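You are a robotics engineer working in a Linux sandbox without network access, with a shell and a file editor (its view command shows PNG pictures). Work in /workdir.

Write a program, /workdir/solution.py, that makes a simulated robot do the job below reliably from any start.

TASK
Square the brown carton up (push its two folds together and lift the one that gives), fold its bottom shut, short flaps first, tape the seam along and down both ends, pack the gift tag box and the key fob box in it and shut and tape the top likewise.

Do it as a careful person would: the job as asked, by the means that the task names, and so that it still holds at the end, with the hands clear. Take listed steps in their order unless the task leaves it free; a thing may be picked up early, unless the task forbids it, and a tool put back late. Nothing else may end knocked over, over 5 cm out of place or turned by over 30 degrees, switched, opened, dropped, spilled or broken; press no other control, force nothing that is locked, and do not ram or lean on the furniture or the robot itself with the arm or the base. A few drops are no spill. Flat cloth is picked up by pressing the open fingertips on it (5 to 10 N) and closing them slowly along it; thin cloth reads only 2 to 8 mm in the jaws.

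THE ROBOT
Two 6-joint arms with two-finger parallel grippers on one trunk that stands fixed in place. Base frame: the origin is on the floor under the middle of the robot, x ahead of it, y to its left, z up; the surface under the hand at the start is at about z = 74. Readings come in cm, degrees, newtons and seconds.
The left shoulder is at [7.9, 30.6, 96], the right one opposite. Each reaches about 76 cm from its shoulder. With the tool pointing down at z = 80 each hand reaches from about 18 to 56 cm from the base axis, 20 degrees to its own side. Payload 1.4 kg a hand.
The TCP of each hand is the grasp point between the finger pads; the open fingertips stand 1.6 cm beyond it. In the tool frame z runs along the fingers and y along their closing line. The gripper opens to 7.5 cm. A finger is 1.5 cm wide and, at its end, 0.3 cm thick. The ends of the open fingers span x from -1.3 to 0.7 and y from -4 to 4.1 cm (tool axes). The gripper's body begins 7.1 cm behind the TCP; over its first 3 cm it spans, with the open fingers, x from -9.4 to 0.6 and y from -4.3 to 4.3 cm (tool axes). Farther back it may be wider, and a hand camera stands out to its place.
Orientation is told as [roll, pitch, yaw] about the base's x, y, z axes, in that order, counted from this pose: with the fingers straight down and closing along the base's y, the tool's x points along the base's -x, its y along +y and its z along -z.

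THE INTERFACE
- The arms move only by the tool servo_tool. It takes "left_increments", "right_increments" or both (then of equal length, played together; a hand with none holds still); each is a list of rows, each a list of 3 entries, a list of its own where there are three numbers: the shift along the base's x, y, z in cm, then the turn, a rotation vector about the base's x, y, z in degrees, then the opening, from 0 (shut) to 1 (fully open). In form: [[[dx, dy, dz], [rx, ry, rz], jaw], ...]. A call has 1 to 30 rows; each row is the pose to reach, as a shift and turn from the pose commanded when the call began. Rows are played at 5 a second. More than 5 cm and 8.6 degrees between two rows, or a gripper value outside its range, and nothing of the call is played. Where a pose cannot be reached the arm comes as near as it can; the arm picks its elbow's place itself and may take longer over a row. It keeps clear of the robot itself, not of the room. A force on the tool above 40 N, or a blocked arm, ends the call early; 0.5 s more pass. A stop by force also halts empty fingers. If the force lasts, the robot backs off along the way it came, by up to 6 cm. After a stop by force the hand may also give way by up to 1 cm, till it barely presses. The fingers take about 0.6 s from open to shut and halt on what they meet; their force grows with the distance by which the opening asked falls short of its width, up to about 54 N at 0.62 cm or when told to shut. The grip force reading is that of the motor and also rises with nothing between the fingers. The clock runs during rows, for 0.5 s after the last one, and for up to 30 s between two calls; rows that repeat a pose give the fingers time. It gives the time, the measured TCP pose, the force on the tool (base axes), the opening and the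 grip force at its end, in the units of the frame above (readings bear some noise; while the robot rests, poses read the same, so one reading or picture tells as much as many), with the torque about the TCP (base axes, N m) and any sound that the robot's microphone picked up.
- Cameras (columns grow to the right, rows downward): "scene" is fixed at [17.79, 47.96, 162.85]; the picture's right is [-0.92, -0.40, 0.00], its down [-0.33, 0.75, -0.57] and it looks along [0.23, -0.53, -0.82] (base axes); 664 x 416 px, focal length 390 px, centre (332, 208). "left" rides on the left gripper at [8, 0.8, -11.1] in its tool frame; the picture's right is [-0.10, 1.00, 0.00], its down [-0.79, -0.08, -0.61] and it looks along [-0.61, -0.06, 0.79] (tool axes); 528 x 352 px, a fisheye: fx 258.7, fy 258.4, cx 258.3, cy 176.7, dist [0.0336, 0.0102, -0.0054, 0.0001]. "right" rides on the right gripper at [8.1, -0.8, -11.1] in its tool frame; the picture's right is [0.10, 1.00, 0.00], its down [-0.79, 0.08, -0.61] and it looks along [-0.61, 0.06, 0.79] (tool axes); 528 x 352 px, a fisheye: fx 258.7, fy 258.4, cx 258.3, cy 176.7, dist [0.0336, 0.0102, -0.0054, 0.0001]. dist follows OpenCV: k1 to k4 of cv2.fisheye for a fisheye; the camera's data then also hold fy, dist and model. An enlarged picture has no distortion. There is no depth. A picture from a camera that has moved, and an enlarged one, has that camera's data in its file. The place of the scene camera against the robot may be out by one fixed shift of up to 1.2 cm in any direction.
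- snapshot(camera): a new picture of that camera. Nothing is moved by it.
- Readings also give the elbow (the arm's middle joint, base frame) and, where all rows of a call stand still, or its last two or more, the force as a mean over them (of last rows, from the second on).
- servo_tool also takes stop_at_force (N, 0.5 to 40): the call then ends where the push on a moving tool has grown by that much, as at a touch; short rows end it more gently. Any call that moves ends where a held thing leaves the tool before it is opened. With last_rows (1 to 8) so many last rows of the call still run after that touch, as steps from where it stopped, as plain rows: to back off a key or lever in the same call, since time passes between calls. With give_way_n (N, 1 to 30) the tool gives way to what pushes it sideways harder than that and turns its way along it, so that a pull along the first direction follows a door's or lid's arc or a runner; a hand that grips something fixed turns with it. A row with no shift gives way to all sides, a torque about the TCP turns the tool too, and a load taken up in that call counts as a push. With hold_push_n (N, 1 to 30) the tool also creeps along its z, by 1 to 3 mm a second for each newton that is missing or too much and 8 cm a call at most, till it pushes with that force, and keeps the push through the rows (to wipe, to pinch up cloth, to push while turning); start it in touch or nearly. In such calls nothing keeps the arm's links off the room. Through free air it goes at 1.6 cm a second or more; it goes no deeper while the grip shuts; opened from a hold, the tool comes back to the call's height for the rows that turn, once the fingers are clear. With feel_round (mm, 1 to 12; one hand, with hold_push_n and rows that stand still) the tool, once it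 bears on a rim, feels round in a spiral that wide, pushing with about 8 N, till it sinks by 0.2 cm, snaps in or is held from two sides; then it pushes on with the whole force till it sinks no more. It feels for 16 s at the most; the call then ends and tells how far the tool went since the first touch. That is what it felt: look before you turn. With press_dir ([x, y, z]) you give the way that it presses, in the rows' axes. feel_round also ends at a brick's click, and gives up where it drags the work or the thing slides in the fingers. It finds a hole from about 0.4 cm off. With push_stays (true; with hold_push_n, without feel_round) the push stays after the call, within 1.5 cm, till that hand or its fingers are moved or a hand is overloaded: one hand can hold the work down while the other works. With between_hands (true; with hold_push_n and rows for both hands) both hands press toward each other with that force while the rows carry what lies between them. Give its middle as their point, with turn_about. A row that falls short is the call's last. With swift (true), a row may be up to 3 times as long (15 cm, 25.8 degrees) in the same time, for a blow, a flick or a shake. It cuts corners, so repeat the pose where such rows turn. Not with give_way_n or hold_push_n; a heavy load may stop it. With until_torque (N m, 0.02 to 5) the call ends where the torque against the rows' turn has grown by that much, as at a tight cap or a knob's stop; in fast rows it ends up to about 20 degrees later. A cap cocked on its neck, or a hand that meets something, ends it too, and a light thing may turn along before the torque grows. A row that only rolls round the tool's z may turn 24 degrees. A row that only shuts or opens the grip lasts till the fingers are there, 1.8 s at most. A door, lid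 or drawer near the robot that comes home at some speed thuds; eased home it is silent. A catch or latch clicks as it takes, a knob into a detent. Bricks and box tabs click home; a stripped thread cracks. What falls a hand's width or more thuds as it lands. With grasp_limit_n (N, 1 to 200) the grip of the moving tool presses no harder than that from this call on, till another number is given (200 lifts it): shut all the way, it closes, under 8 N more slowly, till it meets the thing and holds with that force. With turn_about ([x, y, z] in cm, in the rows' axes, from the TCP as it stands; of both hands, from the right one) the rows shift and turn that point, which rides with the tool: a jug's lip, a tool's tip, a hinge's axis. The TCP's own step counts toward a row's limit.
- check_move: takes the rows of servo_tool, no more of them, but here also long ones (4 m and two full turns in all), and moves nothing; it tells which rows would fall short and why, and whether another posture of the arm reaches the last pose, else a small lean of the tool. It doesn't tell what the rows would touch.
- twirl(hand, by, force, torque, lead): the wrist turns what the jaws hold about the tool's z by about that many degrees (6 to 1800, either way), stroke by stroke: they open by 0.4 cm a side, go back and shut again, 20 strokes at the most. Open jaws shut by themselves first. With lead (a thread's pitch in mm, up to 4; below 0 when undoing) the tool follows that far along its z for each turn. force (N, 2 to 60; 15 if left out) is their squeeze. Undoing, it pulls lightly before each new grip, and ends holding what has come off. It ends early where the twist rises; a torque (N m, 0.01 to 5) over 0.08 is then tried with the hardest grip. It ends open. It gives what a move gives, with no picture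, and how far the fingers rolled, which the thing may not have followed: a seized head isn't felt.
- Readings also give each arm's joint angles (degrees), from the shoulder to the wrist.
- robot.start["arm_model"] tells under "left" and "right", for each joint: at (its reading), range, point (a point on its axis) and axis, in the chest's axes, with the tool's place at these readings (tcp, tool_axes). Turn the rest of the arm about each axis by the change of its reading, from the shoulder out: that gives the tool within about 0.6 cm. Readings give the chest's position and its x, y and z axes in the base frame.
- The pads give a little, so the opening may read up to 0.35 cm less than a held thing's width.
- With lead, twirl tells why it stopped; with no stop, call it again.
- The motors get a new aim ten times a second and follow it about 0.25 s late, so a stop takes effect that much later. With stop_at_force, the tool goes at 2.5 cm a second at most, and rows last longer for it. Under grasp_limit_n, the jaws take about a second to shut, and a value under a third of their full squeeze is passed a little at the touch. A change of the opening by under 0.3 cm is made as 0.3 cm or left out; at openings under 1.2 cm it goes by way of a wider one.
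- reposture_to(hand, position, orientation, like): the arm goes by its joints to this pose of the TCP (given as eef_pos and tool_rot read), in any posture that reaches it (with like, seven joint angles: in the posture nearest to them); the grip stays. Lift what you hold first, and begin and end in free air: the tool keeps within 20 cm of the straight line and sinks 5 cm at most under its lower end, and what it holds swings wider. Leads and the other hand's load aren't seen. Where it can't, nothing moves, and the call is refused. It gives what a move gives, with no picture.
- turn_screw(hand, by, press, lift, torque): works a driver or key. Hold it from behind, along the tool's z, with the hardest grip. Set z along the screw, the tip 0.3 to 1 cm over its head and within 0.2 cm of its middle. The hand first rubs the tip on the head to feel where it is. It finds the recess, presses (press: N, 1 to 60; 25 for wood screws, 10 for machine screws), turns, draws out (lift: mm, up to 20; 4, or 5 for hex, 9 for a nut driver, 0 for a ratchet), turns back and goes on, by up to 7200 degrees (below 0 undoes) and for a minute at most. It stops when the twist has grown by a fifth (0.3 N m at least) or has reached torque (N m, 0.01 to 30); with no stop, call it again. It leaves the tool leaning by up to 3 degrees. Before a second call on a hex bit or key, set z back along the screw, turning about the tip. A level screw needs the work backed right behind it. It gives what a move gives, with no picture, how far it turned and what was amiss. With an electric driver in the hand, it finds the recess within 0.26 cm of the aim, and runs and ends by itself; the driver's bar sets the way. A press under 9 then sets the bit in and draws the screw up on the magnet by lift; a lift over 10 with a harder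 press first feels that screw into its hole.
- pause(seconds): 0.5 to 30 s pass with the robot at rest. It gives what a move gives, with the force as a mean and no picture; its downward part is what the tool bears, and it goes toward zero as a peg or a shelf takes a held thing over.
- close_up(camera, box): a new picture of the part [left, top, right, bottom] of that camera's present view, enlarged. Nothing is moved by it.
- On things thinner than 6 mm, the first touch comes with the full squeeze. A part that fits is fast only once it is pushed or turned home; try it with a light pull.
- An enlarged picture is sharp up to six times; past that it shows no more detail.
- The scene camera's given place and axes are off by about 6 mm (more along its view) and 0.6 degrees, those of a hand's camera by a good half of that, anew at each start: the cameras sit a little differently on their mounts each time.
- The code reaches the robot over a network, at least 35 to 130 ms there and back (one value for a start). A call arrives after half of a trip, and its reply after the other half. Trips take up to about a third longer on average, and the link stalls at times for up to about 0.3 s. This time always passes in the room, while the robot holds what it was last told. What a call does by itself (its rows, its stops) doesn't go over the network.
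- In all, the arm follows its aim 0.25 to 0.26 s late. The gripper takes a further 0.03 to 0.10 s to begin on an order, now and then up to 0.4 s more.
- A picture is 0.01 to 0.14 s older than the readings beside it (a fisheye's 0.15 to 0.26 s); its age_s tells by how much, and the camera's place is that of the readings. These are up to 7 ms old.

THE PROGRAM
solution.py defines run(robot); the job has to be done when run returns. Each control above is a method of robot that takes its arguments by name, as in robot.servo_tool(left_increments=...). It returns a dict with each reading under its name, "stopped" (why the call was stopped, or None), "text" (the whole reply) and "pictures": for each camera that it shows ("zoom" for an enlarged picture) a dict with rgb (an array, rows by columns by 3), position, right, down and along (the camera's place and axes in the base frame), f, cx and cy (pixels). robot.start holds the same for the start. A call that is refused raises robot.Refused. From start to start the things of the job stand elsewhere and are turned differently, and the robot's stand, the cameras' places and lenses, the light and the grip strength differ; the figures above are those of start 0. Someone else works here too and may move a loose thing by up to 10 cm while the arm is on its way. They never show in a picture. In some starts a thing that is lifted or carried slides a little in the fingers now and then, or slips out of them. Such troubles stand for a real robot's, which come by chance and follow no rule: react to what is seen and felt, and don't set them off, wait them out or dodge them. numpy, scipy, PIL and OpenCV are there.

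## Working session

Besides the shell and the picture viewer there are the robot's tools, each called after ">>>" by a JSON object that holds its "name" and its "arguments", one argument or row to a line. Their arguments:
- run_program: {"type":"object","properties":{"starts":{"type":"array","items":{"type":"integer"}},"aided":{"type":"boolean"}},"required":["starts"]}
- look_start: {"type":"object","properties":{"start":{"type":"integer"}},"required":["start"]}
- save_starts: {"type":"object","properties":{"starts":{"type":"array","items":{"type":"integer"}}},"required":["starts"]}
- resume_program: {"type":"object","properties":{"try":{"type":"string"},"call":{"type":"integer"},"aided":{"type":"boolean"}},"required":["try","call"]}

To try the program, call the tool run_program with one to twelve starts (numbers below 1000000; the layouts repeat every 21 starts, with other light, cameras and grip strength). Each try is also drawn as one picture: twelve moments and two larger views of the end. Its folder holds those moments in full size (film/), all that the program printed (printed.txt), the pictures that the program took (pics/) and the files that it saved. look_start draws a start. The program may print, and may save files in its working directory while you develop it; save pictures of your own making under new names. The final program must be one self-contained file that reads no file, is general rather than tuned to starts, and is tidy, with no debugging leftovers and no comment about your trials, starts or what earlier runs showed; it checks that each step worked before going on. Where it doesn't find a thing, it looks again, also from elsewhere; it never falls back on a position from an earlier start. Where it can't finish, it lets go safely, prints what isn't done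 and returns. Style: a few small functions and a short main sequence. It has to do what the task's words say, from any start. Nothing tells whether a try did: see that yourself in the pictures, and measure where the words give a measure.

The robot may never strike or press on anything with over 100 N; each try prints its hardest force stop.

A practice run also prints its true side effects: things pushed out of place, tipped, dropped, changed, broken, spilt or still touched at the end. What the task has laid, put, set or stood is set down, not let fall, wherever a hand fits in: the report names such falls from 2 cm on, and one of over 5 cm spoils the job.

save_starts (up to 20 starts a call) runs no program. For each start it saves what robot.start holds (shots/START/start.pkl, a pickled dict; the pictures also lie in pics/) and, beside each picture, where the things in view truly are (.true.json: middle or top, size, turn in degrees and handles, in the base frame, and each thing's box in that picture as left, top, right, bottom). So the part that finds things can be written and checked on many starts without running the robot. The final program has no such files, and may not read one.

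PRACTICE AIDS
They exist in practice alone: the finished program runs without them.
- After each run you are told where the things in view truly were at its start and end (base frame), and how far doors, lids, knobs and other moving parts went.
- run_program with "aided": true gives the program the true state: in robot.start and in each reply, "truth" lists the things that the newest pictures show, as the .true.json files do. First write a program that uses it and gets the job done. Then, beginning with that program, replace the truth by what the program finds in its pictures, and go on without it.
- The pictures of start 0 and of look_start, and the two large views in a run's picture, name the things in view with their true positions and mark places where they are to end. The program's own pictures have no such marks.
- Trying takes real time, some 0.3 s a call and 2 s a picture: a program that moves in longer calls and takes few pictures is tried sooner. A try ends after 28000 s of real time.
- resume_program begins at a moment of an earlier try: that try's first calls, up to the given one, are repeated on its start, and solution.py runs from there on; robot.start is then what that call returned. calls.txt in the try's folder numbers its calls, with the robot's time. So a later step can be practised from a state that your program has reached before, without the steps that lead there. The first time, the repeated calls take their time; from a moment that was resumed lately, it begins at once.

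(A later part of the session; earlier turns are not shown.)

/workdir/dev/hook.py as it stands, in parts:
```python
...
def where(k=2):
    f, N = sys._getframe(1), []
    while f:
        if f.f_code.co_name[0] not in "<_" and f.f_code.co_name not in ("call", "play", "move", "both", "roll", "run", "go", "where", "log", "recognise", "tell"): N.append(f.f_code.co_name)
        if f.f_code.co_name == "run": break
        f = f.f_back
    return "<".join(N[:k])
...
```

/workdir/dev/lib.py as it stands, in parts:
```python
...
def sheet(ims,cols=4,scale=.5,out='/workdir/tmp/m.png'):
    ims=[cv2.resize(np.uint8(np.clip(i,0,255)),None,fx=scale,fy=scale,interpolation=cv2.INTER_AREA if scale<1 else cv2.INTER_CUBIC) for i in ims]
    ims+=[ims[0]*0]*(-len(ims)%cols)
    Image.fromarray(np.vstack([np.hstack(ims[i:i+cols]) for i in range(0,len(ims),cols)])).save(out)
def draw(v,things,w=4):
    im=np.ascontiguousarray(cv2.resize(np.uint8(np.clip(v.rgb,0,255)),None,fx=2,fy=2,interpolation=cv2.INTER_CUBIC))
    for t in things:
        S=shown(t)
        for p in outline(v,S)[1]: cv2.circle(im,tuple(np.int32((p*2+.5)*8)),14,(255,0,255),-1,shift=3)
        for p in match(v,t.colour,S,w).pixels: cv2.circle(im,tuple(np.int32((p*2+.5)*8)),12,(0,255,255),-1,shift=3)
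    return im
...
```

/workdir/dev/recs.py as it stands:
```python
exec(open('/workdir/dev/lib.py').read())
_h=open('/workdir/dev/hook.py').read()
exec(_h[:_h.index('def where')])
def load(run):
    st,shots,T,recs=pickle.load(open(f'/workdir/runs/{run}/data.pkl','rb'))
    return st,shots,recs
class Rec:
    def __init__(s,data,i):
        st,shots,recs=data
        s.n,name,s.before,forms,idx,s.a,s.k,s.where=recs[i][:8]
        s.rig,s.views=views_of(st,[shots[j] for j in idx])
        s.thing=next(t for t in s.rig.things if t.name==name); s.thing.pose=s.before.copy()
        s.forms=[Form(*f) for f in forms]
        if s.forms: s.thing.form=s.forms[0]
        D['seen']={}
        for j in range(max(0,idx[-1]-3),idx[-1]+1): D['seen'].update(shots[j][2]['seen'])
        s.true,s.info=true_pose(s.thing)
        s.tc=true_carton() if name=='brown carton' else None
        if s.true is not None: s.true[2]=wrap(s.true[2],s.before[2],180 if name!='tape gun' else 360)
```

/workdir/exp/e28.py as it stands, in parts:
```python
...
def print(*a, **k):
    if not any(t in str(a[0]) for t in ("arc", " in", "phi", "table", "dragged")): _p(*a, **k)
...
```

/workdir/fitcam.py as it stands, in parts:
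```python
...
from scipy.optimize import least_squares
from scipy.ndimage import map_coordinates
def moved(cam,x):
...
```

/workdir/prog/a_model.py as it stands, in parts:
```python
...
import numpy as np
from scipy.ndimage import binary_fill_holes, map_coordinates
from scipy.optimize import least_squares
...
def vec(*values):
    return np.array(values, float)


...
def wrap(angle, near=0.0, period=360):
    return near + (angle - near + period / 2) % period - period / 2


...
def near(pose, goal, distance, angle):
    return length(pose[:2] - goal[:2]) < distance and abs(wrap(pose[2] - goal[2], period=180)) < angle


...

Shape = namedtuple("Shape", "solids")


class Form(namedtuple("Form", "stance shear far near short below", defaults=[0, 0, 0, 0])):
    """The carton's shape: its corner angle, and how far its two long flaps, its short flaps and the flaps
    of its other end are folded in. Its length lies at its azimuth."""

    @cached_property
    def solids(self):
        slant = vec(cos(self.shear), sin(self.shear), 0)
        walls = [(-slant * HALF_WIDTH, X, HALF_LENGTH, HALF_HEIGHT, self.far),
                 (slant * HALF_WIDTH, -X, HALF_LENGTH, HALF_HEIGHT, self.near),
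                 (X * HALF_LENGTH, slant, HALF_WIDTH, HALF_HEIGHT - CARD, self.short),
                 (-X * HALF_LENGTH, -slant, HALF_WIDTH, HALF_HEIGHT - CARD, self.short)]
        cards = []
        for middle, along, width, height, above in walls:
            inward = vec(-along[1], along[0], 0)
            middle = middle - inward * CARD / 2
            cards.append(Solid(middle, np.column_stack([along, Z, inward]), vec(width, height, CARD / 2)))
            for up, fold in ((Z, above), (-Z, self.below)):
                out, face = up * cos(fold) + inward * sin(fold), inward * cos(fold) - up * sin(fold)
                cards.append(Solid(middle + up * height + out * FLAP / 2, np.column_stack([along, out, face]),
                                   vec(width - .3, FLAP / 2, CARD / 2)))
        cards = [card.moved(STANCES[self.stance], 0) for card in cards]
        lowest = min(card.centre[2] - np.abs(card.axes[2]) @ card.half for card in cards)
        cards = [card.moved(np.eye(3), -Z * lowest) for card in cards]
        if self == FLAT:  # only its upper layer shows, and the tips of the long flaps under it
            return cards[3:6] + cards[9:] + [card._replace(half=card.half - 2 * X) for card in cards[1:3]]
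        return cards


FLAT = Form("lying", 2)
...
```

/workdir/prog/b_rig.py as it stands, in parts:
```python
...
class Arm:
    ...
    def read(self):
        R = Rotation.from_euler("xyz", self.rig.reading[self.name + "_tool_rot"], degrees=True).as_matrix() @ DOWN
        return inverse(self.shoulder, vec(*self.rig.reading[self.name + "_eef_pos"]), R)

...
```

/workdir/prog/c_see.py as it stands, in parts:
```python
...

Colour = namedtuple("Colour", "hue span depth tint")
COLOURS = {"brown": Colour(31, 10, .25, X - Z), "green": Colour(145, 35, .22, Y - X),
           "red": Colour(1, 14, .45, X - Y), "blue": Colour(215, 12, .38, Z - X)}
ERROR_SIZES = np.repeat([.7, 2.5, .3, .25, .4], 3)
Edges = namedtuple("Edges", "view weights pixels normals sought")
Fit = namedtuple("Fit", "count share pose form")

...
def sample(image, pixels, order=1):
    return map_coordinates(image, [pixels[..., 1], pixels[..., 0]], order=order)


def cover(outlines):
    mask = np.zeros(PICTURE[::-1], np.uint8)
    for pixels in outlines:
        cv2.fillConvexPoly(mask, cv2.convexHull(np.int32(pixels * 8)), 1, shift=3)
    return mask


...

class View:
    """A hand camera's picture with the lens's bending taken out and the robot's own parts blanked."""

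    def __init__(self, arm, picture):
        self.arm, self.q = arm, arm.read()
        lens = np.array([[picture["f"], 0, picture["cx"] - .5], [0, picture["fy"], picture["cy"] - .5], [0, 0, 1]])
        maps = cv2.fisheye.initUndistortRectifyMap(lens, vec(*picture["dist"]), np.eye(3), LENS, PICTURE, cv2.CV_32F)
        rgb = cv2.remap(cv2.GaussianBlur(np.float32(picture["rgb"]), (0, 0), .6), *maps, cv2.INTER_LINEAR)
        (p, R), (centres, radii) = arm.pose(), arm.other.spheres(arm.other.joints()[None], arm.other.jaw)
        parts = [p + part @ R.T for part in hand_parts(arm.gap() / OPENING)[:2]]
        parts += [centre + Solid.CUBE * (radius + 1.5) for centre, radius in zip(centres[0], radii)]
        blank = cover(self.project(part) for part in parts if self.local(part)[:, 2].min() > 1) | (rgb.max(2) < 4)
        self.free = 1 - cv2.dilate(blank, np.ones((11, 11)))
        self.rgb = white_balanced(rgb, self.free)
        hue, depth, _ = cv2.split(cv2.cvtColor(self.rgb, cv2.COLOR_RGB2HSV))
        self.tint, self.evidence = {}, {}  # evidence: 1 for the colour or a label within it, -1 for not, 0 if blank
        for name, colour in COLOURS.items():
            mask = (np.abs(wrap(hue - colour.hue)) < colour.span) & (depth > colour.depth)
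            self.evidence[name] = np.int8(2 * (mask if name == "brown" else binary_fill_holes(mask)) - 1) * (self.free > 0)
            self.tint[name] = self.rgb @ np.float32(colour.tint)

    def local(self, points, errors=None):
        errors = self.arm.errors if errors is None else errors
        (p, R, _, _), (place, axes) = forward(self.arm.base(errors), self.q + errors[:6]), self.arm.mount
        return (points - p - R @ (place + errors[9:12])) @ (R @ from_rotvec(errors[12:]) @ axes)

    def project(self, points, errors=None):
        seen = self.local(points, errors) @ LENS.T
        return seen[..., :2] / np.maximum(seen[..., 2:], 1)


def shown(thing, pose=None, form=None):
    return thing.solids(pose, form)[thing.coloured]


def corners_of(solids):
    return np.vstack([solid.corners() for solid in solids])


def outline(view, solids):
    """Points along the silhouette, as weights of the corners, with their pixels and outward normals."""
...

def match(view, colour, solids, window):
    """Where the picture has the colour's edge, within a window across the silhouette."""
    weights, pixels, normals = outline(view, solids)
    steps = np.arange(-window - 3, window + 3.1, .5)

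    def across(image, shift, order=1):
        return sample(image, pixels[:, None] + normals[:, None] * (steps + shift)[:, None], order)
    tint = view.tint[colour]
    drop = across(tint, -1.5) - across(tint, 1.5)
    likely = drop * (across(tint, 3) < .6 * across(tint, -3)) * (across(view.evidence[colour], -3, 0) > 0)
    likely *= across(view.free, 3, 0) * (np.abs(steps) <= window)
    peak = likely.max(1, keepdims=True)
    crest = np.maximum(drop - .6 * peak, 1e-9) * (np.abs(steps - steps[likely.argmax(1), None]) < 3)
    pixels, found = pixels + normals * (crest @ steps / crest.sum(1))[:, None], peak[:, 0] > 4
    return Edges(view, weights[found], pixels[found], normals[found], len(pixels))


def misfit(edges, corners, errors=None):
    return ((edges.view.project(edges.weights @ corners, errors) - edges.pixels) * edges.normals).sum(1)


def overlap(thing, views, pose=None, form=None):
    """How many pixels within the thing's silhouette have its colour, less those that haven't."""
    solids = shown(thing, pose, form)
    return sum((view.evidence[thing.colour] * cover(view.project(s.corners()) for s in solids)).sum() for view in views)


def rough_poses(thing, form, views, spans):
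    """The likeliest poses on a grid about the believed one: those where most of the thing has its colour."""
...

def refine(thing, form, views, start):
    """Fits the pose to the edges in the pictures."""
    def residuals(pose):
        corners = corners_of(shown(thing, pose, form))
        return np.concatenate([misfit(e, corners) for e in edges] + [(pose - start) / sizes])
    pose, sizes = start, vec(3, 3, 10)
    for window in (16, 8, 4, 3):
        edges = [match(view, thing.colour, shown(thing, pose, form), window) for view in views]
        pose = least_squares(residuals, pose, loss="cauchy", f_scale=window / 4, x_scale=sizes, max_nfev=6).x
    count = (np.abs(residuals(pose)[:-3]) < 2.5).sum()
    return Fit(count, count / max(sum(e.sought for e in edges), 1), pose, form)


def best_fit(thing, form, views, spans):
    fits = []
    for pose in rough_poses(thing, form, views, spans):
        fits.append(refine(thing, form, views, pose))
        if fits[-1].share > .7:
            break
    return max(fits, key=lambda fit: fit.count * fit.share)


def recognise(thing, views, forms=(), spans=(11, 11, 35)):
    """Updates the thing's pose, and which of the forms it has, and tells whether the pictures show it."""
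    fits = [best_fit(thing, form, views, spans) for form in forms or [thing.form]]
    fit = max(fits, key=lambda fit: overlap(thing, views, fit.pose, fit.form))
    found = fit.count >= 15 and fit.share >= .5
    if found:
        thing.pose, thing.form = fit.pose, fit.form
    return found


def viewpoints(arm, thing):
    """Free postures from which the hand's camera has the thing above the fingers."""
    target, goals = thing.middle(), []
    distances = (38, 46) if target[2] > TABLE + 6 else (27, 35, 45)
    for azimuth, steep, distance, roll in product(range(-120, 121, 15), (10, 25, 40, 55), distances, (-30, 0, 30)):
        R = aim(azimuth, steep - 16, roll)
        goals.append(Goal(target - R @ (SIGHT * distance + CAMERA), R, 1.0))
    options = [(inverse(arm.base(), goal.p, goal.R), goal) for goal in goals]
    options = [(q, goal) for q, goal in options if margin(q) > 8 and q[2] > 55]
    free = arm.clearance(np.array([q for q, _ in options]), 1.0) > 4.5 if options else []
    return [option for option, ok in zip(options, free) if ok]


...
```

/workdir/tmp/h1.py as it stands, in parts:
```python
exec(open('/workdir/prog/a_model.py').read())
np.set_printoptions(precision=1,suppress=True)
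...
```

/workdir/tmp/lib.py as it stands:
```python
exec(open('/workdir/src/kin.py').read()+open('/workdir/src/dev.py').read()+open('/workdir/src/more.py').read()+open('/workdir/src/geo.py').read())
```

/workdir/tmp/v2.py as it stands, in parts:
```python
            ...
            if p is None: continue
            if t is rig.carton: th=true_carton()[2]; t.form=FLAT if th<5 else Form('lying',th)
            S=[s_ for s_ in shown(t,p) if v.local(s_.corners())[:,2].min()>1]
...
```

```bash
cd /workdir; python3 - <<'E'
import re
def sub(f,a,b):
    s=open(f).read(); assert s.count(a)==1,(f,a,s.count(a)); open(f,'w').write(s.replace(a,b))
A='prog/a_model.py'; C='prog/c_see.py'
sub(A,'''Shape = namedtuple("Shape", "solids")
''','''
class Shape(namedtuple("Shape", "solids")):
    """A form that doesn't bend."""

    def bent(self, amounts):
        return self
''')
sub(A,'''    @cached_property
    def solids(self):
        slant''','''    def bent(self, amounts):
        """The form with its first four angles changed, each in units of how much it tends to vary."""
        play = 0 if self == FLAT else vec(10, 0, 0, 0) if self.stance == "lying" else vec(2, 10, 10, 10)
        return Form(self.stance, *(self[1:5] + play * amounts), self.below)

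    @cached_property
    def solids(self):
        slant''')
sub(C,'''Colour = namedtuple("Colour", "hue span depth tint")
COLOURS = {"brown": Colour(31, 10, .25, X - Z), "green": Colour(145, 35, .22, Y - X),
           "red": Colour(1, 14, .45, X - Y), "blue": Colour(215, 12, .38, Z - X)}
''','''Colour = namedtuple("Colour", "plain glary tint")  # hue, its span and the least saturation; what marks its edges
COLOURS = {"brown": Colour((32, 11, .25), None, X - Z), "green": Colour((145, 35, .22), (160, 40, .25), Y - X),
           "red": Colour((1, 14, .45), (-10, 24, .2), X - Y), "blue": Colour((215, 12, .38), (215, 12, .38), Z - X)}
''')
sub(C,'''Fit = namedtuple("Fit", "count share pose form")''','''Fit = namedtuple("Fit", "count share overlap pose form")''')
sub(C,'''        hue, depth, _ = cv2.split(cv2.cvtColor(self.rgb, cv2.COLOR_RGB2HSV))
        self.tint, self.evidence = {}, {}  # evidence: 1 for the colour or a label within it, -1 for not, 0 if blank
        for name, colour in COLOURS.items():
            mask = (np.abs(wrap(hue - colour.hue)) < colour.span) & (depth > colour.depth)
            self.evidence[name] = np.int8(2 * (mask if name == "brown" else binary_fill_holes(mask)) - 1) * (self.free > 0)
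            self.tint[name] = self.rgb @ np.float32(colour.tint)
''','''        hsv = cv2.cvtColor(self.rgb, cv2.COLOR_RGB2HSV)
        self.evidence = {name: evidence(hsv, colour) * self.free for name, colour in COLOURS.items()}
        self.tint = {name: self.rgb @ np.float32(colour.tint) for name, colour in COLOURS.items()}
''')
sub(C,'''class View:''','''def evidence(hsv, colour):
    """For each pixel 1 if it has the colour, 0.5 for the colour in glare or a label within it, else -1."""
    def has(hue, span, saturation):
        return (np.abs(wrap(hsv[..., 0] - hue)) < span) & (hsv[..., 1] > saturation)
    plain = has(*colour.plain)
    maybe = binary_fill_holes(plain | has(*colour.glary)) if colour.glary else plain
    return np.float32(np.select([plain, maybe], [1, .5], -1))


class View:''')
s=open(C).read()
a=s.index('def refine('); b=s.index('def viewpoints(')
s=s[:a]+'''def refine(thing, form, views, start):
    """Fits the pose, and how the form is bent, to the edges in the pictures."""
    def residuals(x):
        corners = corners_of(shown(thing, x[:3], form.bent(x[3:])))
        return np.concatenate([misfit(e, corners) for e in edges] + [(x - prior) / sizes])
    x = prior = np.r_[start, 0, 0, 0, 0]
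    sizes = vec(3, 3, 10, .5, .5, .5, .5)
    for window in (16, 10, 6, 4):
        edges = [match(view, thing.colour, shown(thing, x[:3], form.bent(x[3:])), window) for view in views]
        x = least_squares(residuals, x, loss="cauchy", f_scale=window / 3, x_scale=sizes, max_nfev=6).x
    count, pose, form = (np.abs(residuals(x)[:-7]) < 3).sum(), x[:3], form.bent(x[3:])
    return Fit(count, count / max(sum(e.sought for e in edges), 1), overlap(thing, views, pose, form), pose, form)


def worth(fit):
    return fit.overlap * (1 + fit.share)


def best_fit(thing, form, views, spans):
    fits = [refine(thing, form, views, thing.pose)]
    for pose in rough_poses(thing, form, views, spans):
        if not any(near(pose, fit.pose, 2, 8) and fit.share > .5 for fit in fits):
            fits.append(refine(thing, form, views, pose))
        if max(fits, key=worth).share > .7:
            break
    return max(fits, key=worth)


def recognise(thing, views, forms=(), spans=(11, 11, 35)):
    """Updates the thing's pose, and which of the forms it has, and tells whether the pictures show it."""
    fit = max((best_fit(thing, form, views, spans) for form in forms or [thing.form]), key=worth)
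    found = fit.count >= 15 and fit.share >= .45 and fit.overlap > 0
    if found:
        thing.pose, thing.form = fit.pose, fit.form
    return found


'''+s[b:]
open(C,'w').write(s)
E
cat > tmp/v3.py <<'E'
exec(open('/workdir/dev/recs.py').read())
from multiprocessing import Pool
def one(job):
    run,i=job; r=Rec(DATA[run],i); t0=time.time(); forms=r.forms
    if forms and forms[0].stance=='lying' and forms[0].shear>10: forms=[Form('lying',72)]+[f for f in forms if f==FLAT]
    fs=[best_fit(r.thing,f,r.views,*(r.a or [r.k.get('spans',(11,11,35))])) for f in forms or [r.thing.form]]; f=max(fs,key=worth)
    area=sum((v.free*cover(v.project(s.corners()) for s in shown(r.thing,f.pose,f.form))).sum() for v in r.views)
    e=f.pose-r.true; e[2]=wrap(e[2],period=180)
    return f"{run[-2:]} {i:2d} {r.where[:22]:22s} {r.thing.colour:5s} {f.count:3d}/{f.share:.2f} fill {f.overlap/max(area,1):.2f} err {e} {np.array(f.form[1:5]) if forms else ''} {r.info[12:] if forms else ''} {time.time()-t0:.1f}s"
DATA={run:load(run) for run in sys.argv[1:]}
np.set_printoptions(precision=1)
with Pool(os.cpu_count()) as p:
    for l in p.imap(one,[(run,i) for run in DATA for i in range(len(DATA[run][2]))]): print(l)
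E
nproc; OMP_NUM_THREADS=1 python3 tmp/v3.py 088_start13 088_start10
```

```text
2
13  0 find<find_things       blue   64/0.96 fill 0.59 err [-0.3 -0.3  0.6]   0.2s
13  1 find<find_things       green  42/0.78 fill 0.50 err [-0.2  0.1  0.3]   0.1s
13  2 find<find_things       red    74/1.00 fill 0.75 err [-0.1 -0.1 -1. ]   0.1s
13  3 confirm<take           red    72/1.00 fill 0.73 err [ 0.1  0.1 -1. ]   0.0s
13  4 relocate<make_room     red    74/0.99 fill 0.66 err [-0.5 -0.1 -0.6]   0.0s
13  5 confirm<take           red    50/0.79 fill 0.20 err [-0.6 -0.  -0.5]   0.1s
13  6 find<relocate          red    57/0.80 fill 0.23 err [-0.5 -0.2 -0.7]   0.1s
13  7 confirm<take           green  39/0.70 fill -0.06 err [-4.5 -1.8  0. ]   0.2s
13  8 find<relocate          green  77/0.91 fill 0.41 err [-0.5 -0.3 -0.1]   0.1s
13  9 confirm<take           green  61/0.85 fill -0.04 err [-0.6 -0.3  0.1]   0.1s
13 10 relocate<make_room     green  66/0.90 fill 0.07 err [-0.2  0.  -0.3]   0.1s
13 11 find<relocate          green  78/0.92 fill 0.41 err [-0.2  0.1 -0.2]   0.1s
13 12 find<relocate          green 125/0.81 fill 0.43 err [-0.3  0.1 -0.7]   0.2s
13 13 confirm<slide          brown 143/0.94 fill 0.98 err [-0.   0.2 -0.4] [2. 0. 0. 0.] th2  0.2s
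13 14 find<lay_out           brown 250/0.95 fill 0.97 err [-0.2  1.9 -3.9] [2. 0. 0. 0.] th2  0.2s
13 15 confirm<slide          brown 272/0.96 fill 0.97 err [-0.2  0.  -0.7] [2. 0. 0. 0.] th2  0.2s
13 16 find<lay_out           brown 219/0.85 fill 0.94 err [-0.1 -0.2 -0.9] [2. 0. 0. 0.] th2  0.2s
13 17 confirm<take           blue   81/0.98 fill 0.59 err [-0.8  0.1 -0.6]   0.1s
13 18 relocate<make_room     blue   75/0.96 fill 0.63 err [-0.1  0.5 -0.1]   0.1s
13 19 confirm<meet_folds     brown 208/0.86 fill 0.98 err [-0.1 -0.1 -0.7] [2. 0. 0. 0.] th2  0.2s
13 20 find<square_up         brown 298/0.93 fill 0.81 err [ 0.  -0.5 -0.9] [66.  0.  0.  0.] th65  1.2s
13 21 confirm<centre         brown 239/0.69 fill 0.92 err [-0.1 -0.1  0.7] [65.6  0.   0.   0. ] th65  0.9s
13 22 find<turn_to           brown 213/0.67 fill 0.86 err [ 0.2 -0.2 -1.5] [65.2  0.   0.   0. ] th65  0.9s
13 23 find<turn_to           brown 471/0.71 fill 0.89 err [ 0.2 -0.3 -1.1] [65.3  0.   0.   0. ] th65  1.2s
13 24 confirm<centre         brown 231/0.66 fill 0.92 err [-0.  -0.1  0.8] [65.3  0.   0.   0. ] th65  0.8s
13 25 find<turn_to           brown 222/0.67 fill 0.83 err [ 0.1 -0.1 -1.3] [65.  0.  0.  0.] th65  0.8s
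13 26 find<turn_to           brown 465/0.70 fill 0.88 err [ 0.1 -0.4 -1.1] [65.5  0.   0.   0. ] th65  0.5s
13 27 confirm<centre         brown 248/0.70 fill 0.92 err [-0.1 -0.2  0.3] [65.8  0.   0.   0. ] th65  0.5s
13 28 find<turn_to           brown 225/0.70 fill 0.85 err [ 0.2 -0.2 -1.3] [65.  0.  0.  0.] th65  1.1s
13 29 find<turn_to           brown 475/0.72 fill 0.89 err [ 0.1 -0.2 -1. ] [65.1  0.   0.   0. ] th65  0.5s
13 30 find<turn_to           brown 467/0.80 fill 0.87 err [ 0.1 -0.3 -0.6] [65.6  0.   0.   0. ] th65  1.0s
13 31 confirm<centre         brown 258/0.74 fill 0.91 err [-0.1 -0.2  0. ] [66.1  0.   0.   0. ] th65  0.5s
13 32 find<turn_to           brown 205/0.64 fill 0.61 err [ 0.2 -0.1 -1.8] [68.4  0.   0.   0. ] th68  0.9s
13 33 confirm<tumble         brown 194/0.72 fill 0.85 err [ 1.4 -0.  -2.5] [68.5  0.   0.   0. ] th68  0.9s
13 34 find<turn_to           brown 197/0.63 fill 0.39 err [ 0.2  0.  -1.1] [67.6  0.   0.   0. ] th68  1.4s
13 35 confirm<tumble         brown 190/0.65 fill 0.90 err [-1.1  0.3 -6.8] [69.4  0.   0.   0. ] th68  1.0s
13 36 find<turn_to           brown 189/0.61 fill 0.35 err [ 0.2  0.1 -1.2] [67.9  0.   0.   0. ] th68  0.8s
13 37 confirm<take           blue   86/0.99 fill 0.61 err [-0.1 -0.4 -0.6]   0.1s
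13 38 relocate<tidy_up       blue   77/0.97 fill 0.64 err [-0.4 -0.2 -1.1]   0.1s
10  0 find<find_things       blue   58/0.55 fill 0.21 err [-1.4 -0.5 -0.4]   0.3s
10  1 find<find_things       green  42/0.78 fill 0.44 err [ 0.3  0.3 -1.9]   0.1s
10  2 find<find_things       red    72/1.00 fill 0.73 err [ 0.   0.2 -1.7]   0.1s
10  3 confirm<take           red    74/1.00 fill 0.69 err [-0.2  0.3 -1.3]   0.1s
10  4 relocate<make_room     red    73/0.96 fill 0.68 err [-0.2  0.5 -1.1]   0.0s
10  5 confirm<take           green  73/0.94 fill 0.66 err [-0.4  0.1 -0.6]   0.1s
10  6 relocate<make_room     green  82/1.00 fill 0.68 err [ 0.1  0.4 -1.4]   0.1s
10  7 confirm<slide          brown 158/0.96 fill 0.95 err [ 0.6 -0.2 -1.1] [2. 0. 0. 0.] th2  0.2s
10  8 find<lay_out           brown 256/0.96 fill 0.95 err [ 0.5  0.2 -0.4] [2. 0. 0. 0.] th2  0.2s
10  9 confirm<slide          brown 289/0.95 fill 0.97 err [ 0.2 -0.5 -0.7] [2. 0. 0. 0.] th2  0.2s
10 10 find<lay_out           brown 214/0.89 fill 0.93 err [ 0.4  0.  -1.4] [2. 0. 0. 0.] th2  0.2s
10 11 confirm<take           blue   78/0.97 fill 0.58 err [-1.5 -1.2 -1.1]   0.1s
10 12 relocate<make_room     blue   77/0.97 fill 0.64 err [-1.3 -0.5 -0.6]   0.1s
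10 13 confirm<meet_folds     brown 197/0.79 fill 0.97 err [-0.1 -0.5 -0.4] [2. 0. 0. 0.] th2  0.2s
10 14 find<square_up         brown 270/0.96 fill 0.96 err [ 0.  -0.4 -0.6] [2. 0. 0. 0.] th2  1.4s
10 15 confirm<meet_folds     brown 194/0.79 fill 0.97 err [-0.2 -0.6 -0.7] [2. 0. 0. 0.] th2  0.2s
10 16 find<square_up         brown 269/0.84 fill 0.94 err [ 0.1 -0.6 -0.9] [64.9  0.   0.   0. ] th64  1.1s
10 17 confirm<centre         brown 224/0.63 fill 0.95 err [ 0.1 -0.3  0.1] [65.9  0.   0.   0. ] th64  0.8s
10 18 find<turn_to           brown 253/0.77 fill 0.86 err [ 0.2 -0.3 -1. ] [64.4  0.   0.   0. ] th64  0.4s
10 19 find<turn_to           brown 476/0.71 fill 0.88 err [ 0.3 -0.3 -1.2] [64.4  0.   0.   0. ] th64  0.6s
10 20 find<turn_to           brown 444/0.73 fill 0.90 err [ 0.3 -0.4 -1. ] [64.8  0.   0.   0. ] th64  0.8s
10 21 confirm<tumble         brown 174/0.62 fill 0.93 err [ 0.  -0.6 -0.3] [66.6  0.   0.   0. ] th64  0.9s
10 22 find<turn_to           brown 269/0.86 fill 0.94 err [ 0.2 -0.3 -1. ] [63.7  0.   0.   0. ] th64  0.4s
10 23 find<turn_to           brown 527/0.83 fill 0.93 err [ 0.2 -0.3 -1. ] [64.2  0.   0.   0. ] th64  0.4s
10 24 find<turn_to           brown 493/0.84 fill 0.93 err [ 0.2 -0.3 -0.8] [64.8  0.   0.   0. ] th64  0.7s
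10 25 confirm<tumble         brown 178/0.64 fill 0.93 err [ 0.  -0.5 -0.6] [66.4  0.   0.   0. ] th64  0.8s
10 26 find<turn_to           brown 261/0.86 fill 0.94 err [ 0.2 -0.3 -1. ] [63.9  0.   0.   0. ] th64  0.4s
10 27 find<turn_to           brown 522/0.80 fill 0.94 err [ 0.2 -0.3 -1.2] [64.3  0.   0.   0. ] th64  0.7s
10 28 confirm<centre         brown 213/0.61 fill 0.95 err [ 0.  -0.3 -0.4] [65.8  0.   0.   0. ] th64  0.8s
10 29 find<turn_to           brown 275/0.84 fill 0.94 err [ 0.2 -0.3 -1.1] [64.4  0.   0.   0. ] th64  0.3s
10 30 find<turn_to           brown 527/0.79 fill 0.94 err [ 0.2 -0.3 -1.1] [64.2  0.   0.   0. ] th64  0.5s
10 31 find<turn_to           brown 455/0.76 fill 0.93 err [ 0.3 -0.4 -1. ] [64.7  0.   0.   0. ] th64  0.7s
10 32 confirm<tumble         brown 180/0.64 fill 0.93 err [ 0.  -0.5 -0.3] [66.3  0.   0.   0. ] th64  0.9s
10 33 find<turn_to           brown 255/0.79 fill 0.93 err [ 0.3 -0.3 -0.6] [63.2  0.   0.   0. ] th64  0.2s
10 34 find<turn_to           brown 531/0.83 fill 0.92 err [ 0.3 -0.3 -0.6] [63.4  0.   0.   0. ] th64  0.5s
10 35 find<turn_to           brown 538/0.84 fill 0.91 err [ 0.4 -0.4 -0.3] [63.9  0.   0.   0. ] th64  0.8s
10 36 confirm<take           blue   64/0.78 fill 0.56 err [-0.3 -0.4  0.7]   0.1s
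10 37 relocate<tidy_up       blue   75/0.96 fill 0.61 err [-0.9 -0.6 -0.7]   0.1s
```

```bash
cd /workdir; sed -i "s/for j in range(max(0,idx\[-1\]-3),idx\[-1\]+1): D/for j in idx: D/" dev/recs.py; cat > tmp/v1.py <<'E'
exec(open('/workdir/dev/recs.py').read())
d=load('088_start13'); ims=[]
for i in (7,35,34):
    r=Rec(d,i); f=best_fit(r.thing,r.thing.form,r.views,(11,11,35)); print(f[:4], refine(r.thing,r.thing.form,r.views,r.before)[:4], r.true)
    r.thing.pose,r.thing.form=f.pose,f.form
    for v in r.views:
        ims.append(draw(v,[r.thing])); ims.append(cv2.resize(np.dstack([v.evidence[r.thing.colour]*127+128]*3),None,fx=2,fy=2))
sheet(ims,2,.5)
E
python3 tmp/v1.py
```

```text
(np.int64(39), np.float64(0.6964285714285714), np.float32(-777.5), array([58. ,  6.6, 21. ])) (np.int64(61), np.float64(0.8591549295774648), np.float32(-1724.0), array([61.9,  8.1, 21.1])) [62.5  8.4 21. ]
(np.int64(188), np.float64(0.6482758620689655), np.float32(68216.0), array([ 44.3,   1. , -91.4])) (np.int64(188), np.float64(0.6482758620689655), np.float32(68216.0), array([ 44.3,   1. , -91.4])) [ 45.4   0.7 -84.6]
(np.int64(197), np.float64(0.6314102564102564), np.float32(32211.0), array([ 45.6,   0.7, -85.7])) (np.int64(197), np.float64(0.6314102564102564), np.float32(32211.0), array([ 45.6,   0.7, -85.7])) [ 45.4   0.7 -84.6]
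```

View /workdir/tmp/m.png

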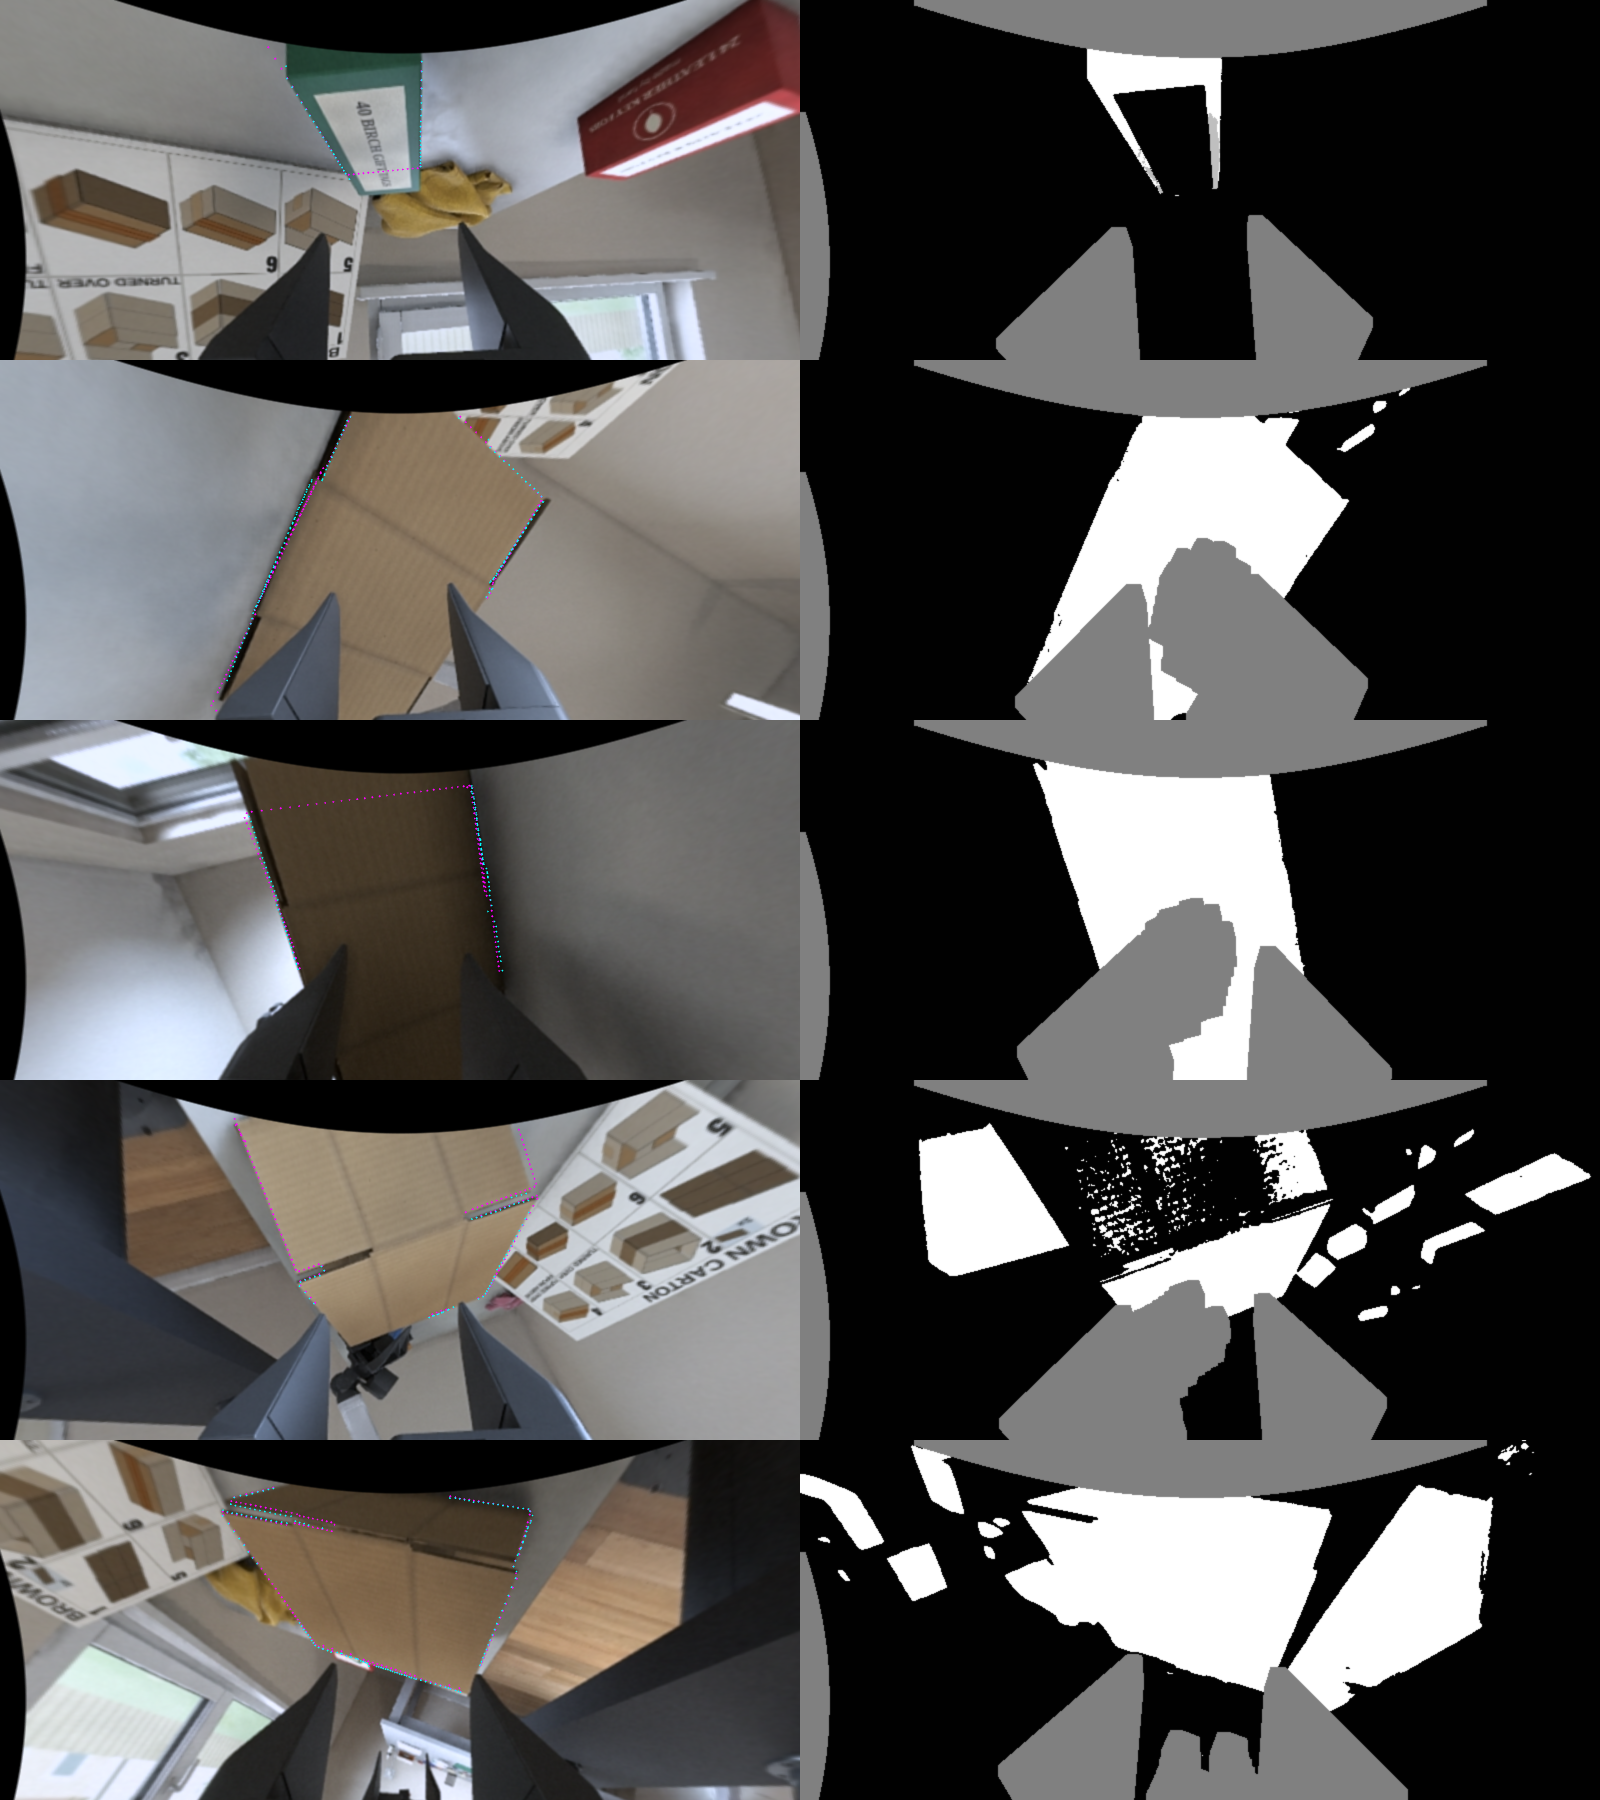

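```bash
cd /workdir; cat > dev/ed.py <<'E'
def sub(f,a,b):
    f={'a':'a_model','b':'b_rig','c':'c_see','d':'d_handle','e':'e_carton','f':'f_main'}.get(f,f); f=f if '/' in f else f'/workdir/prog/{f}.py'
    s=open(f).read(); assert s.count(a)==1,(f,a,s.count(a)); open(f,'w').write(s.replace(a,b))
def span(f,a,b,new):
    """replace from a up to (not including) b"""
    f={'a':'a_model','b':'b_rig','c':'c_see','d':'d_handle','e':'e_carton','f':'f_main'}.get(f,f); f=f if '/' in f else f'/workdir/prog/{f}.py'
    s=open(f).read(); assert s.count(a)==1,(f,a,s.count(a)); i=s.index(a); j=s.index(b,i+1) if b else len(s); open(f,'w').write(s[:i]+new+s[j:])
E
python3 - <<'E'
exec(open('/workdir/dev/ed.py').read())
span('c','Colour = namedtuple','ERROR_SIZES','''Colour = namedtuple("Colour", "hue span faint full tint")  # faint and full are saturations; the tint marks edges
COLOURS = {"brown": Colour(32, 11, .2, .27, X - Z), "green": Colour(155, 42, .22, .36, Y - X),
           "red": Colour(-8, 22, .2, .55, X - Y), "blue": Colour(215, 12, .36, .46, Z - X)}
''')
sub('c','"view weights pixels normals sought"','"view weights pixels normals sizes sought"')
span('c','def evidence(','class View','''def evidence(hsv, colour):
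    """How much each pixel speaks for the colour, from -1 to 1; all but brown things carry pale labels."""
    depth = np.clip((hsv[..., 1] - colour.faint) / (colour.full - colour.faint), -1, 1)
    own = np.where(np.abs(wrap(hsv[..., 0] - colour.hue)) < colour.span, depth, -1)
    if colour is not COLOURS["brown"]:
        patches = cv2.findContours(np.uint8(own > .1), cv2.RETR_EXTERNAL, cv2.CHAIN_APPROX_SIMPLE)[0]
        own[cover(patches) > own * 3] = np.maximum(own, .3)[cover(patches) > own * 3]
    return own


''')
sub('c','''        own[cover(patches) > own * 3] = np.maximum(own, .3)[cover(patches) > own * 3]
''','''        own = np.maximum(own, np.where(cover(patches), .3, -1))
''')
span('c','def match(','def overlap(','''def match(view, colour, solids, window):
    """Where the picture has the colour's edge, within a window across the silhouette that widens nearby."""
    weights, pixels, normals = outline(view, solids)
    sizes = np.clip(30 / view.local(weights @ corners_of(solids))[:, 2], 1, 2)
    steps = np.arange(-2 * window - 3, 2 * window + 3.1, .5)

    def across(image, shift, order=1):
        return sample(image, pixels[:, None] + normals[:, None] * (steps + shift)[:, None], order)
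    tint = view.tint[colour]
    drop = across(tint, -1.5) - across(tint, 1.5)
    likely = drop * (across(tint, 3) < .6 * across(tint, -3)) * (across(view.evidence[colour], -3, 0) > 0)
    likely *= across(view.free, 3, 0) * (np.abs(steps) <= window * sizes[:, None])
    peak = likely.max(1, keepdims=True)
    crest = np.maximum(drop - .6 * peak, 1e-9) * (np.abs(steps - steps[likely.argmax(1), None]) < 3)
    pixels, found = pixels + normals * (crest @ steps / crest.sum(1))[:, None], peak[:, 0] > 4
    return Edges(view, weights[found], pixels[found], normals[found], sizes[found], len(pixels))


def misfit(edges, corners, errors=None):
    return ((edges.view.project(edges.weights @ corners, errors) - edges.pixels) * edges.normals).sum(1) / edges.sizes


''')
span('c','def refine(','def worth(','''def refine(thing, form, views, start):
    """Fits the pose, and how the form is bent, to the edges in the pictures."""
    def misfits(x):
        corners = corners_of(shown(thing, x[:3], form.bent(x[3:])))
        return np.concatenate([misfit(e, corners) for e in edges])

    def residuals(x):
        tamed = np.arctan(misfits(x) * 2 / window) * window / 2
        return np.r_[tamed * 3 / np.sqrt(len(tamed) + 15), (x - prior) / sizes]
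    x = prior = np.r_[start, 0, 0, 0, 0]
    sizes = vec(1, 1, 3, 1, 1, 1, 1)
    for window in (16, 10, 6, 4):
        edges = [match(view, thing.colour, shown(thing, x[:3], form.bent(x[3:])), window) for view in views]
        x = least_squares(residuals, x, x_scale=sizes, max_nfev=6).x
    count, pose, form = (np.abs(misfits(x)) < 2.5).sum(), x[:3], form.bent(x[3:])
    return Fit(count, count / max(sum(e.sought for e in edges), 1), overlap(thing, views, pose, form), pose, form)


''')
sub('a','from scipy.ndimage import binary_fill_holes, map_coordinates','from scipy.ndimage import map_coordinates')
E
sed -i 's/{np.array(f.form\[1:5\]) if forms else ..}/{round(f.form[1]) if forms else ""}/; s/ else ""}/ else 0}/' tmp/v3.py; OMP_NUM_THREADS=1 python3 tmp/v3.py 088_start13 088_start10 | awk 'NR<=41 || NR==51 || NR==52|| NR==56 || NR==57 || NR==61 || NR==65 || NR>=76'
```

```text
13  0 find<find_things       blue   65/0.97 fill 0.66 err [-0.3 -0.3  0.3] 0  0.2s
13  1 find<find_things       green  54/1.00 fill 0.72 err [-0.1  0.   0.3] 0  0.1s
13  2 find<find_things       red    74/1.00 fill 0.65 err [-0.1 -0.1 -1.1] 0  0.1s
13  3 confirm<take           red    72/1.00 fill 0.63 err [ 0.1  0.1 -1. ] 0  0.1s
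13  4 relocate<make_room     red    74/0.99 fill 0.55 err [-0.5 -0.1 -0.6] 0  0.1s
13  5 confirm<take           red    49/0.78 fill 0.42 err [-0.7 -0.  -0.6] 0  0.1s
13  6 find<relocate          red    54/0.76 fill 0.44 err [-0.6 -0.2 -0.7] 0  0.1s
13  7 confirm<take           green  71/0.97 fill 0.50 err [-0.7 -0.3  0.1] 0  0.1s
13  8 find<relocate          green  84/0.99 fill 0.70 err [-0.5 -0.3 -0.1] 0  0.1s
13  9 confirm<take           green  72/0.99 fill 0.53 err [-0.7 -0.3  0. ] 0  0.1s
13 10 relocate<make_room     green  71/0.99 fill 0.62 err [-0.5  0.1 -0.4] 0  0.1s
13 11 find<relocate          green  81/0.96 fill 0.75 err [-0.3  0.1 -0.2] 0  0.1s
13 12 find<relocate          green 128/0.83 fill 0.72 err [-0.3  0.  -0.9] 0  0.2s
13 13 confirm<slide          brown 147/0.96 fill 0.99 err [-0.   0.2 -0.3] 2 th2  0.2s
13 14 find<lay_out           brown 245/0.94 fill 0.98 err [ 0.   0.3 -0.3] 2 th2  0.3s
13 15 confirm<slide          brown 272/0.96 fill 0.98 err [-0.2  0.  -0.7] 2 th2  0.3s
13 16 find<lay_out           brown 229/0.90 fill 0.95 err [-0.1  0.1 -0.8] 2 th2  0.2s
13 17 confirm<take           blue   83/1.00 fill 0.62 err [-0.8  0.1 -0.3] 0  0.1s
13 18 relocate<make_room     blue   77/0.99 fill 0.65 err [-0.1  0.5  0.1] 0  0.1s
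13 19 confirm<meet_folds     brown 212/0.88 fill 0.98 err [-0.2 -0.2 -0.6] 2 th2  0.2s
13 20 find<square_up         brown 291/0.90 fill 0.90 err [-0.  -0.4 -0.9] 66 th65  1.4s
13 21 confirm<centre         brown 240/0.68 fill 0.94 err [-0.1 -0.2 -0. ] 66 th65  1.0s
13 22 find<turn_to           brown 246/0.76 fill 0.92 err [ 0.1 -0.3 -1.2] 66 th65  0.5s
13 23 find<turn_to           brown 481/0.73 fill 0.93 err [ 0.1 -0.4 -1.2] 66 th65  0.6s
13 24 confirm<centre         brown 236/0.67 fill 0.94 err [-0.1 -0.2  0.6] 66 th65  1.1s
13 25 find<turn_to           brown 231/0.72 fill 0.91 err [ 0.1 -0.4 -2. ] 66 th65  0.8s
13 26 find<turn_to           brown 497/0.74 fill 0.92 err [ 0.1 -0.4 -1.3] 66 th65  0.6s
13 27 confirm<centre         brown 242/0.70 fill 0.93 err [-0.1 -0.2 -0. ] 66 th65  1.3s
13 28 find<turn_to           brown 258/0.79 fill 0.92 err [ 0.2 -0.3 -1.3] 65 th65  0.5s
13 29 find<turn_to           brown 502/0.77 fill 0.93 err [ 0.1 -0.2 -0.9] 65 th65  0.5s
13 30 find<turn_to           brown 473/0.82 fill 0.92 err [ 0.1 -0.3 -0.8] 66 th65  0.7s
13 31 confirm<centre         brown 243/0.69 fill 0.93 err [-0.1 -0.2  0.1] 66 th65  0.9s
13 32 find<turn_to           brown 248/0.75 fill 0.85 err [ 0.1 -0.1 -1.8] 68 th68  0.3s
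13 33 confirm<tumble         brown 212/0.73 fill 0.93 err [-0.8 -0.  -3.8] 69 th68  0.5s
13 34 find<turn_to           brown 236/0.77 fill 0.82 err [ 0.2 -0.  -1. ] 68 th68  0.5s
13 35 confirm<tumble         brown 211/0.74 fill 0.93 err [-0.7 -0.  -4.1] 69 th68  0.5s
13 36 find<turn_to           brown 237/0.77 fill 0.80 err [ 0.2  0.  -1. ] 68 th68  0.5s
13 37 confirm<take           blue   86/0.99 fill 0.64 err [-0.1 -0.4 -0.5] 0  0.1s
13 38 relocate<tidy_up       blue   77/0.96 fill 0.67 err [-0.4 -0.2 -0.7] 0  0.1s
10  0 find<find_things       blue   64/0.60 fill 0.31 err [-1.4 -0.4 -0.5] 0  0.4s
10  1 find<find_things       green  49/0.91 fill 0.62 err [ 0.3  0.3 -4.4] 0  0.1s
10 11 confirm<take           blue   81/1.00 fill 0.62 err [-1.5 -1.2 -0.9] 0  0.1s
10 12 relocate<make_room     blue   76/0.99 fill 0.67 err [-1.3 -0.4 -0.5] 0  0.1s
10 16 find<square_up         brown 273/0.84 fill 0.95 err [ 0.1 -0.5 -1.1] 65 th64  1.4s
10 17 confirm<centre         brown 249/0.70 fill 0.96 err [ 0.1 -0.3 -0.1] 66 th64  0.5s
10 21 confirm<tumble         brown 185/0.66 fill 0.94 err [ 0.  -0.5 -0.5] 66 th64  1.2s
10 25 confirm<tumble         brown 190/0.69 fill 0.94 err [ 0.  -0.4 -0.6] 66 th64  1.1s
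10 36 confirm<take           blue   66/0.80 fill 0.60 err [-0.3 -0.4  0.9] 0  0.2s
10 37 relocate<tidy_up       blue   77/0.96 fill 0.65 err [-0.9 -0.7 -0.3] 0  0.1s
```

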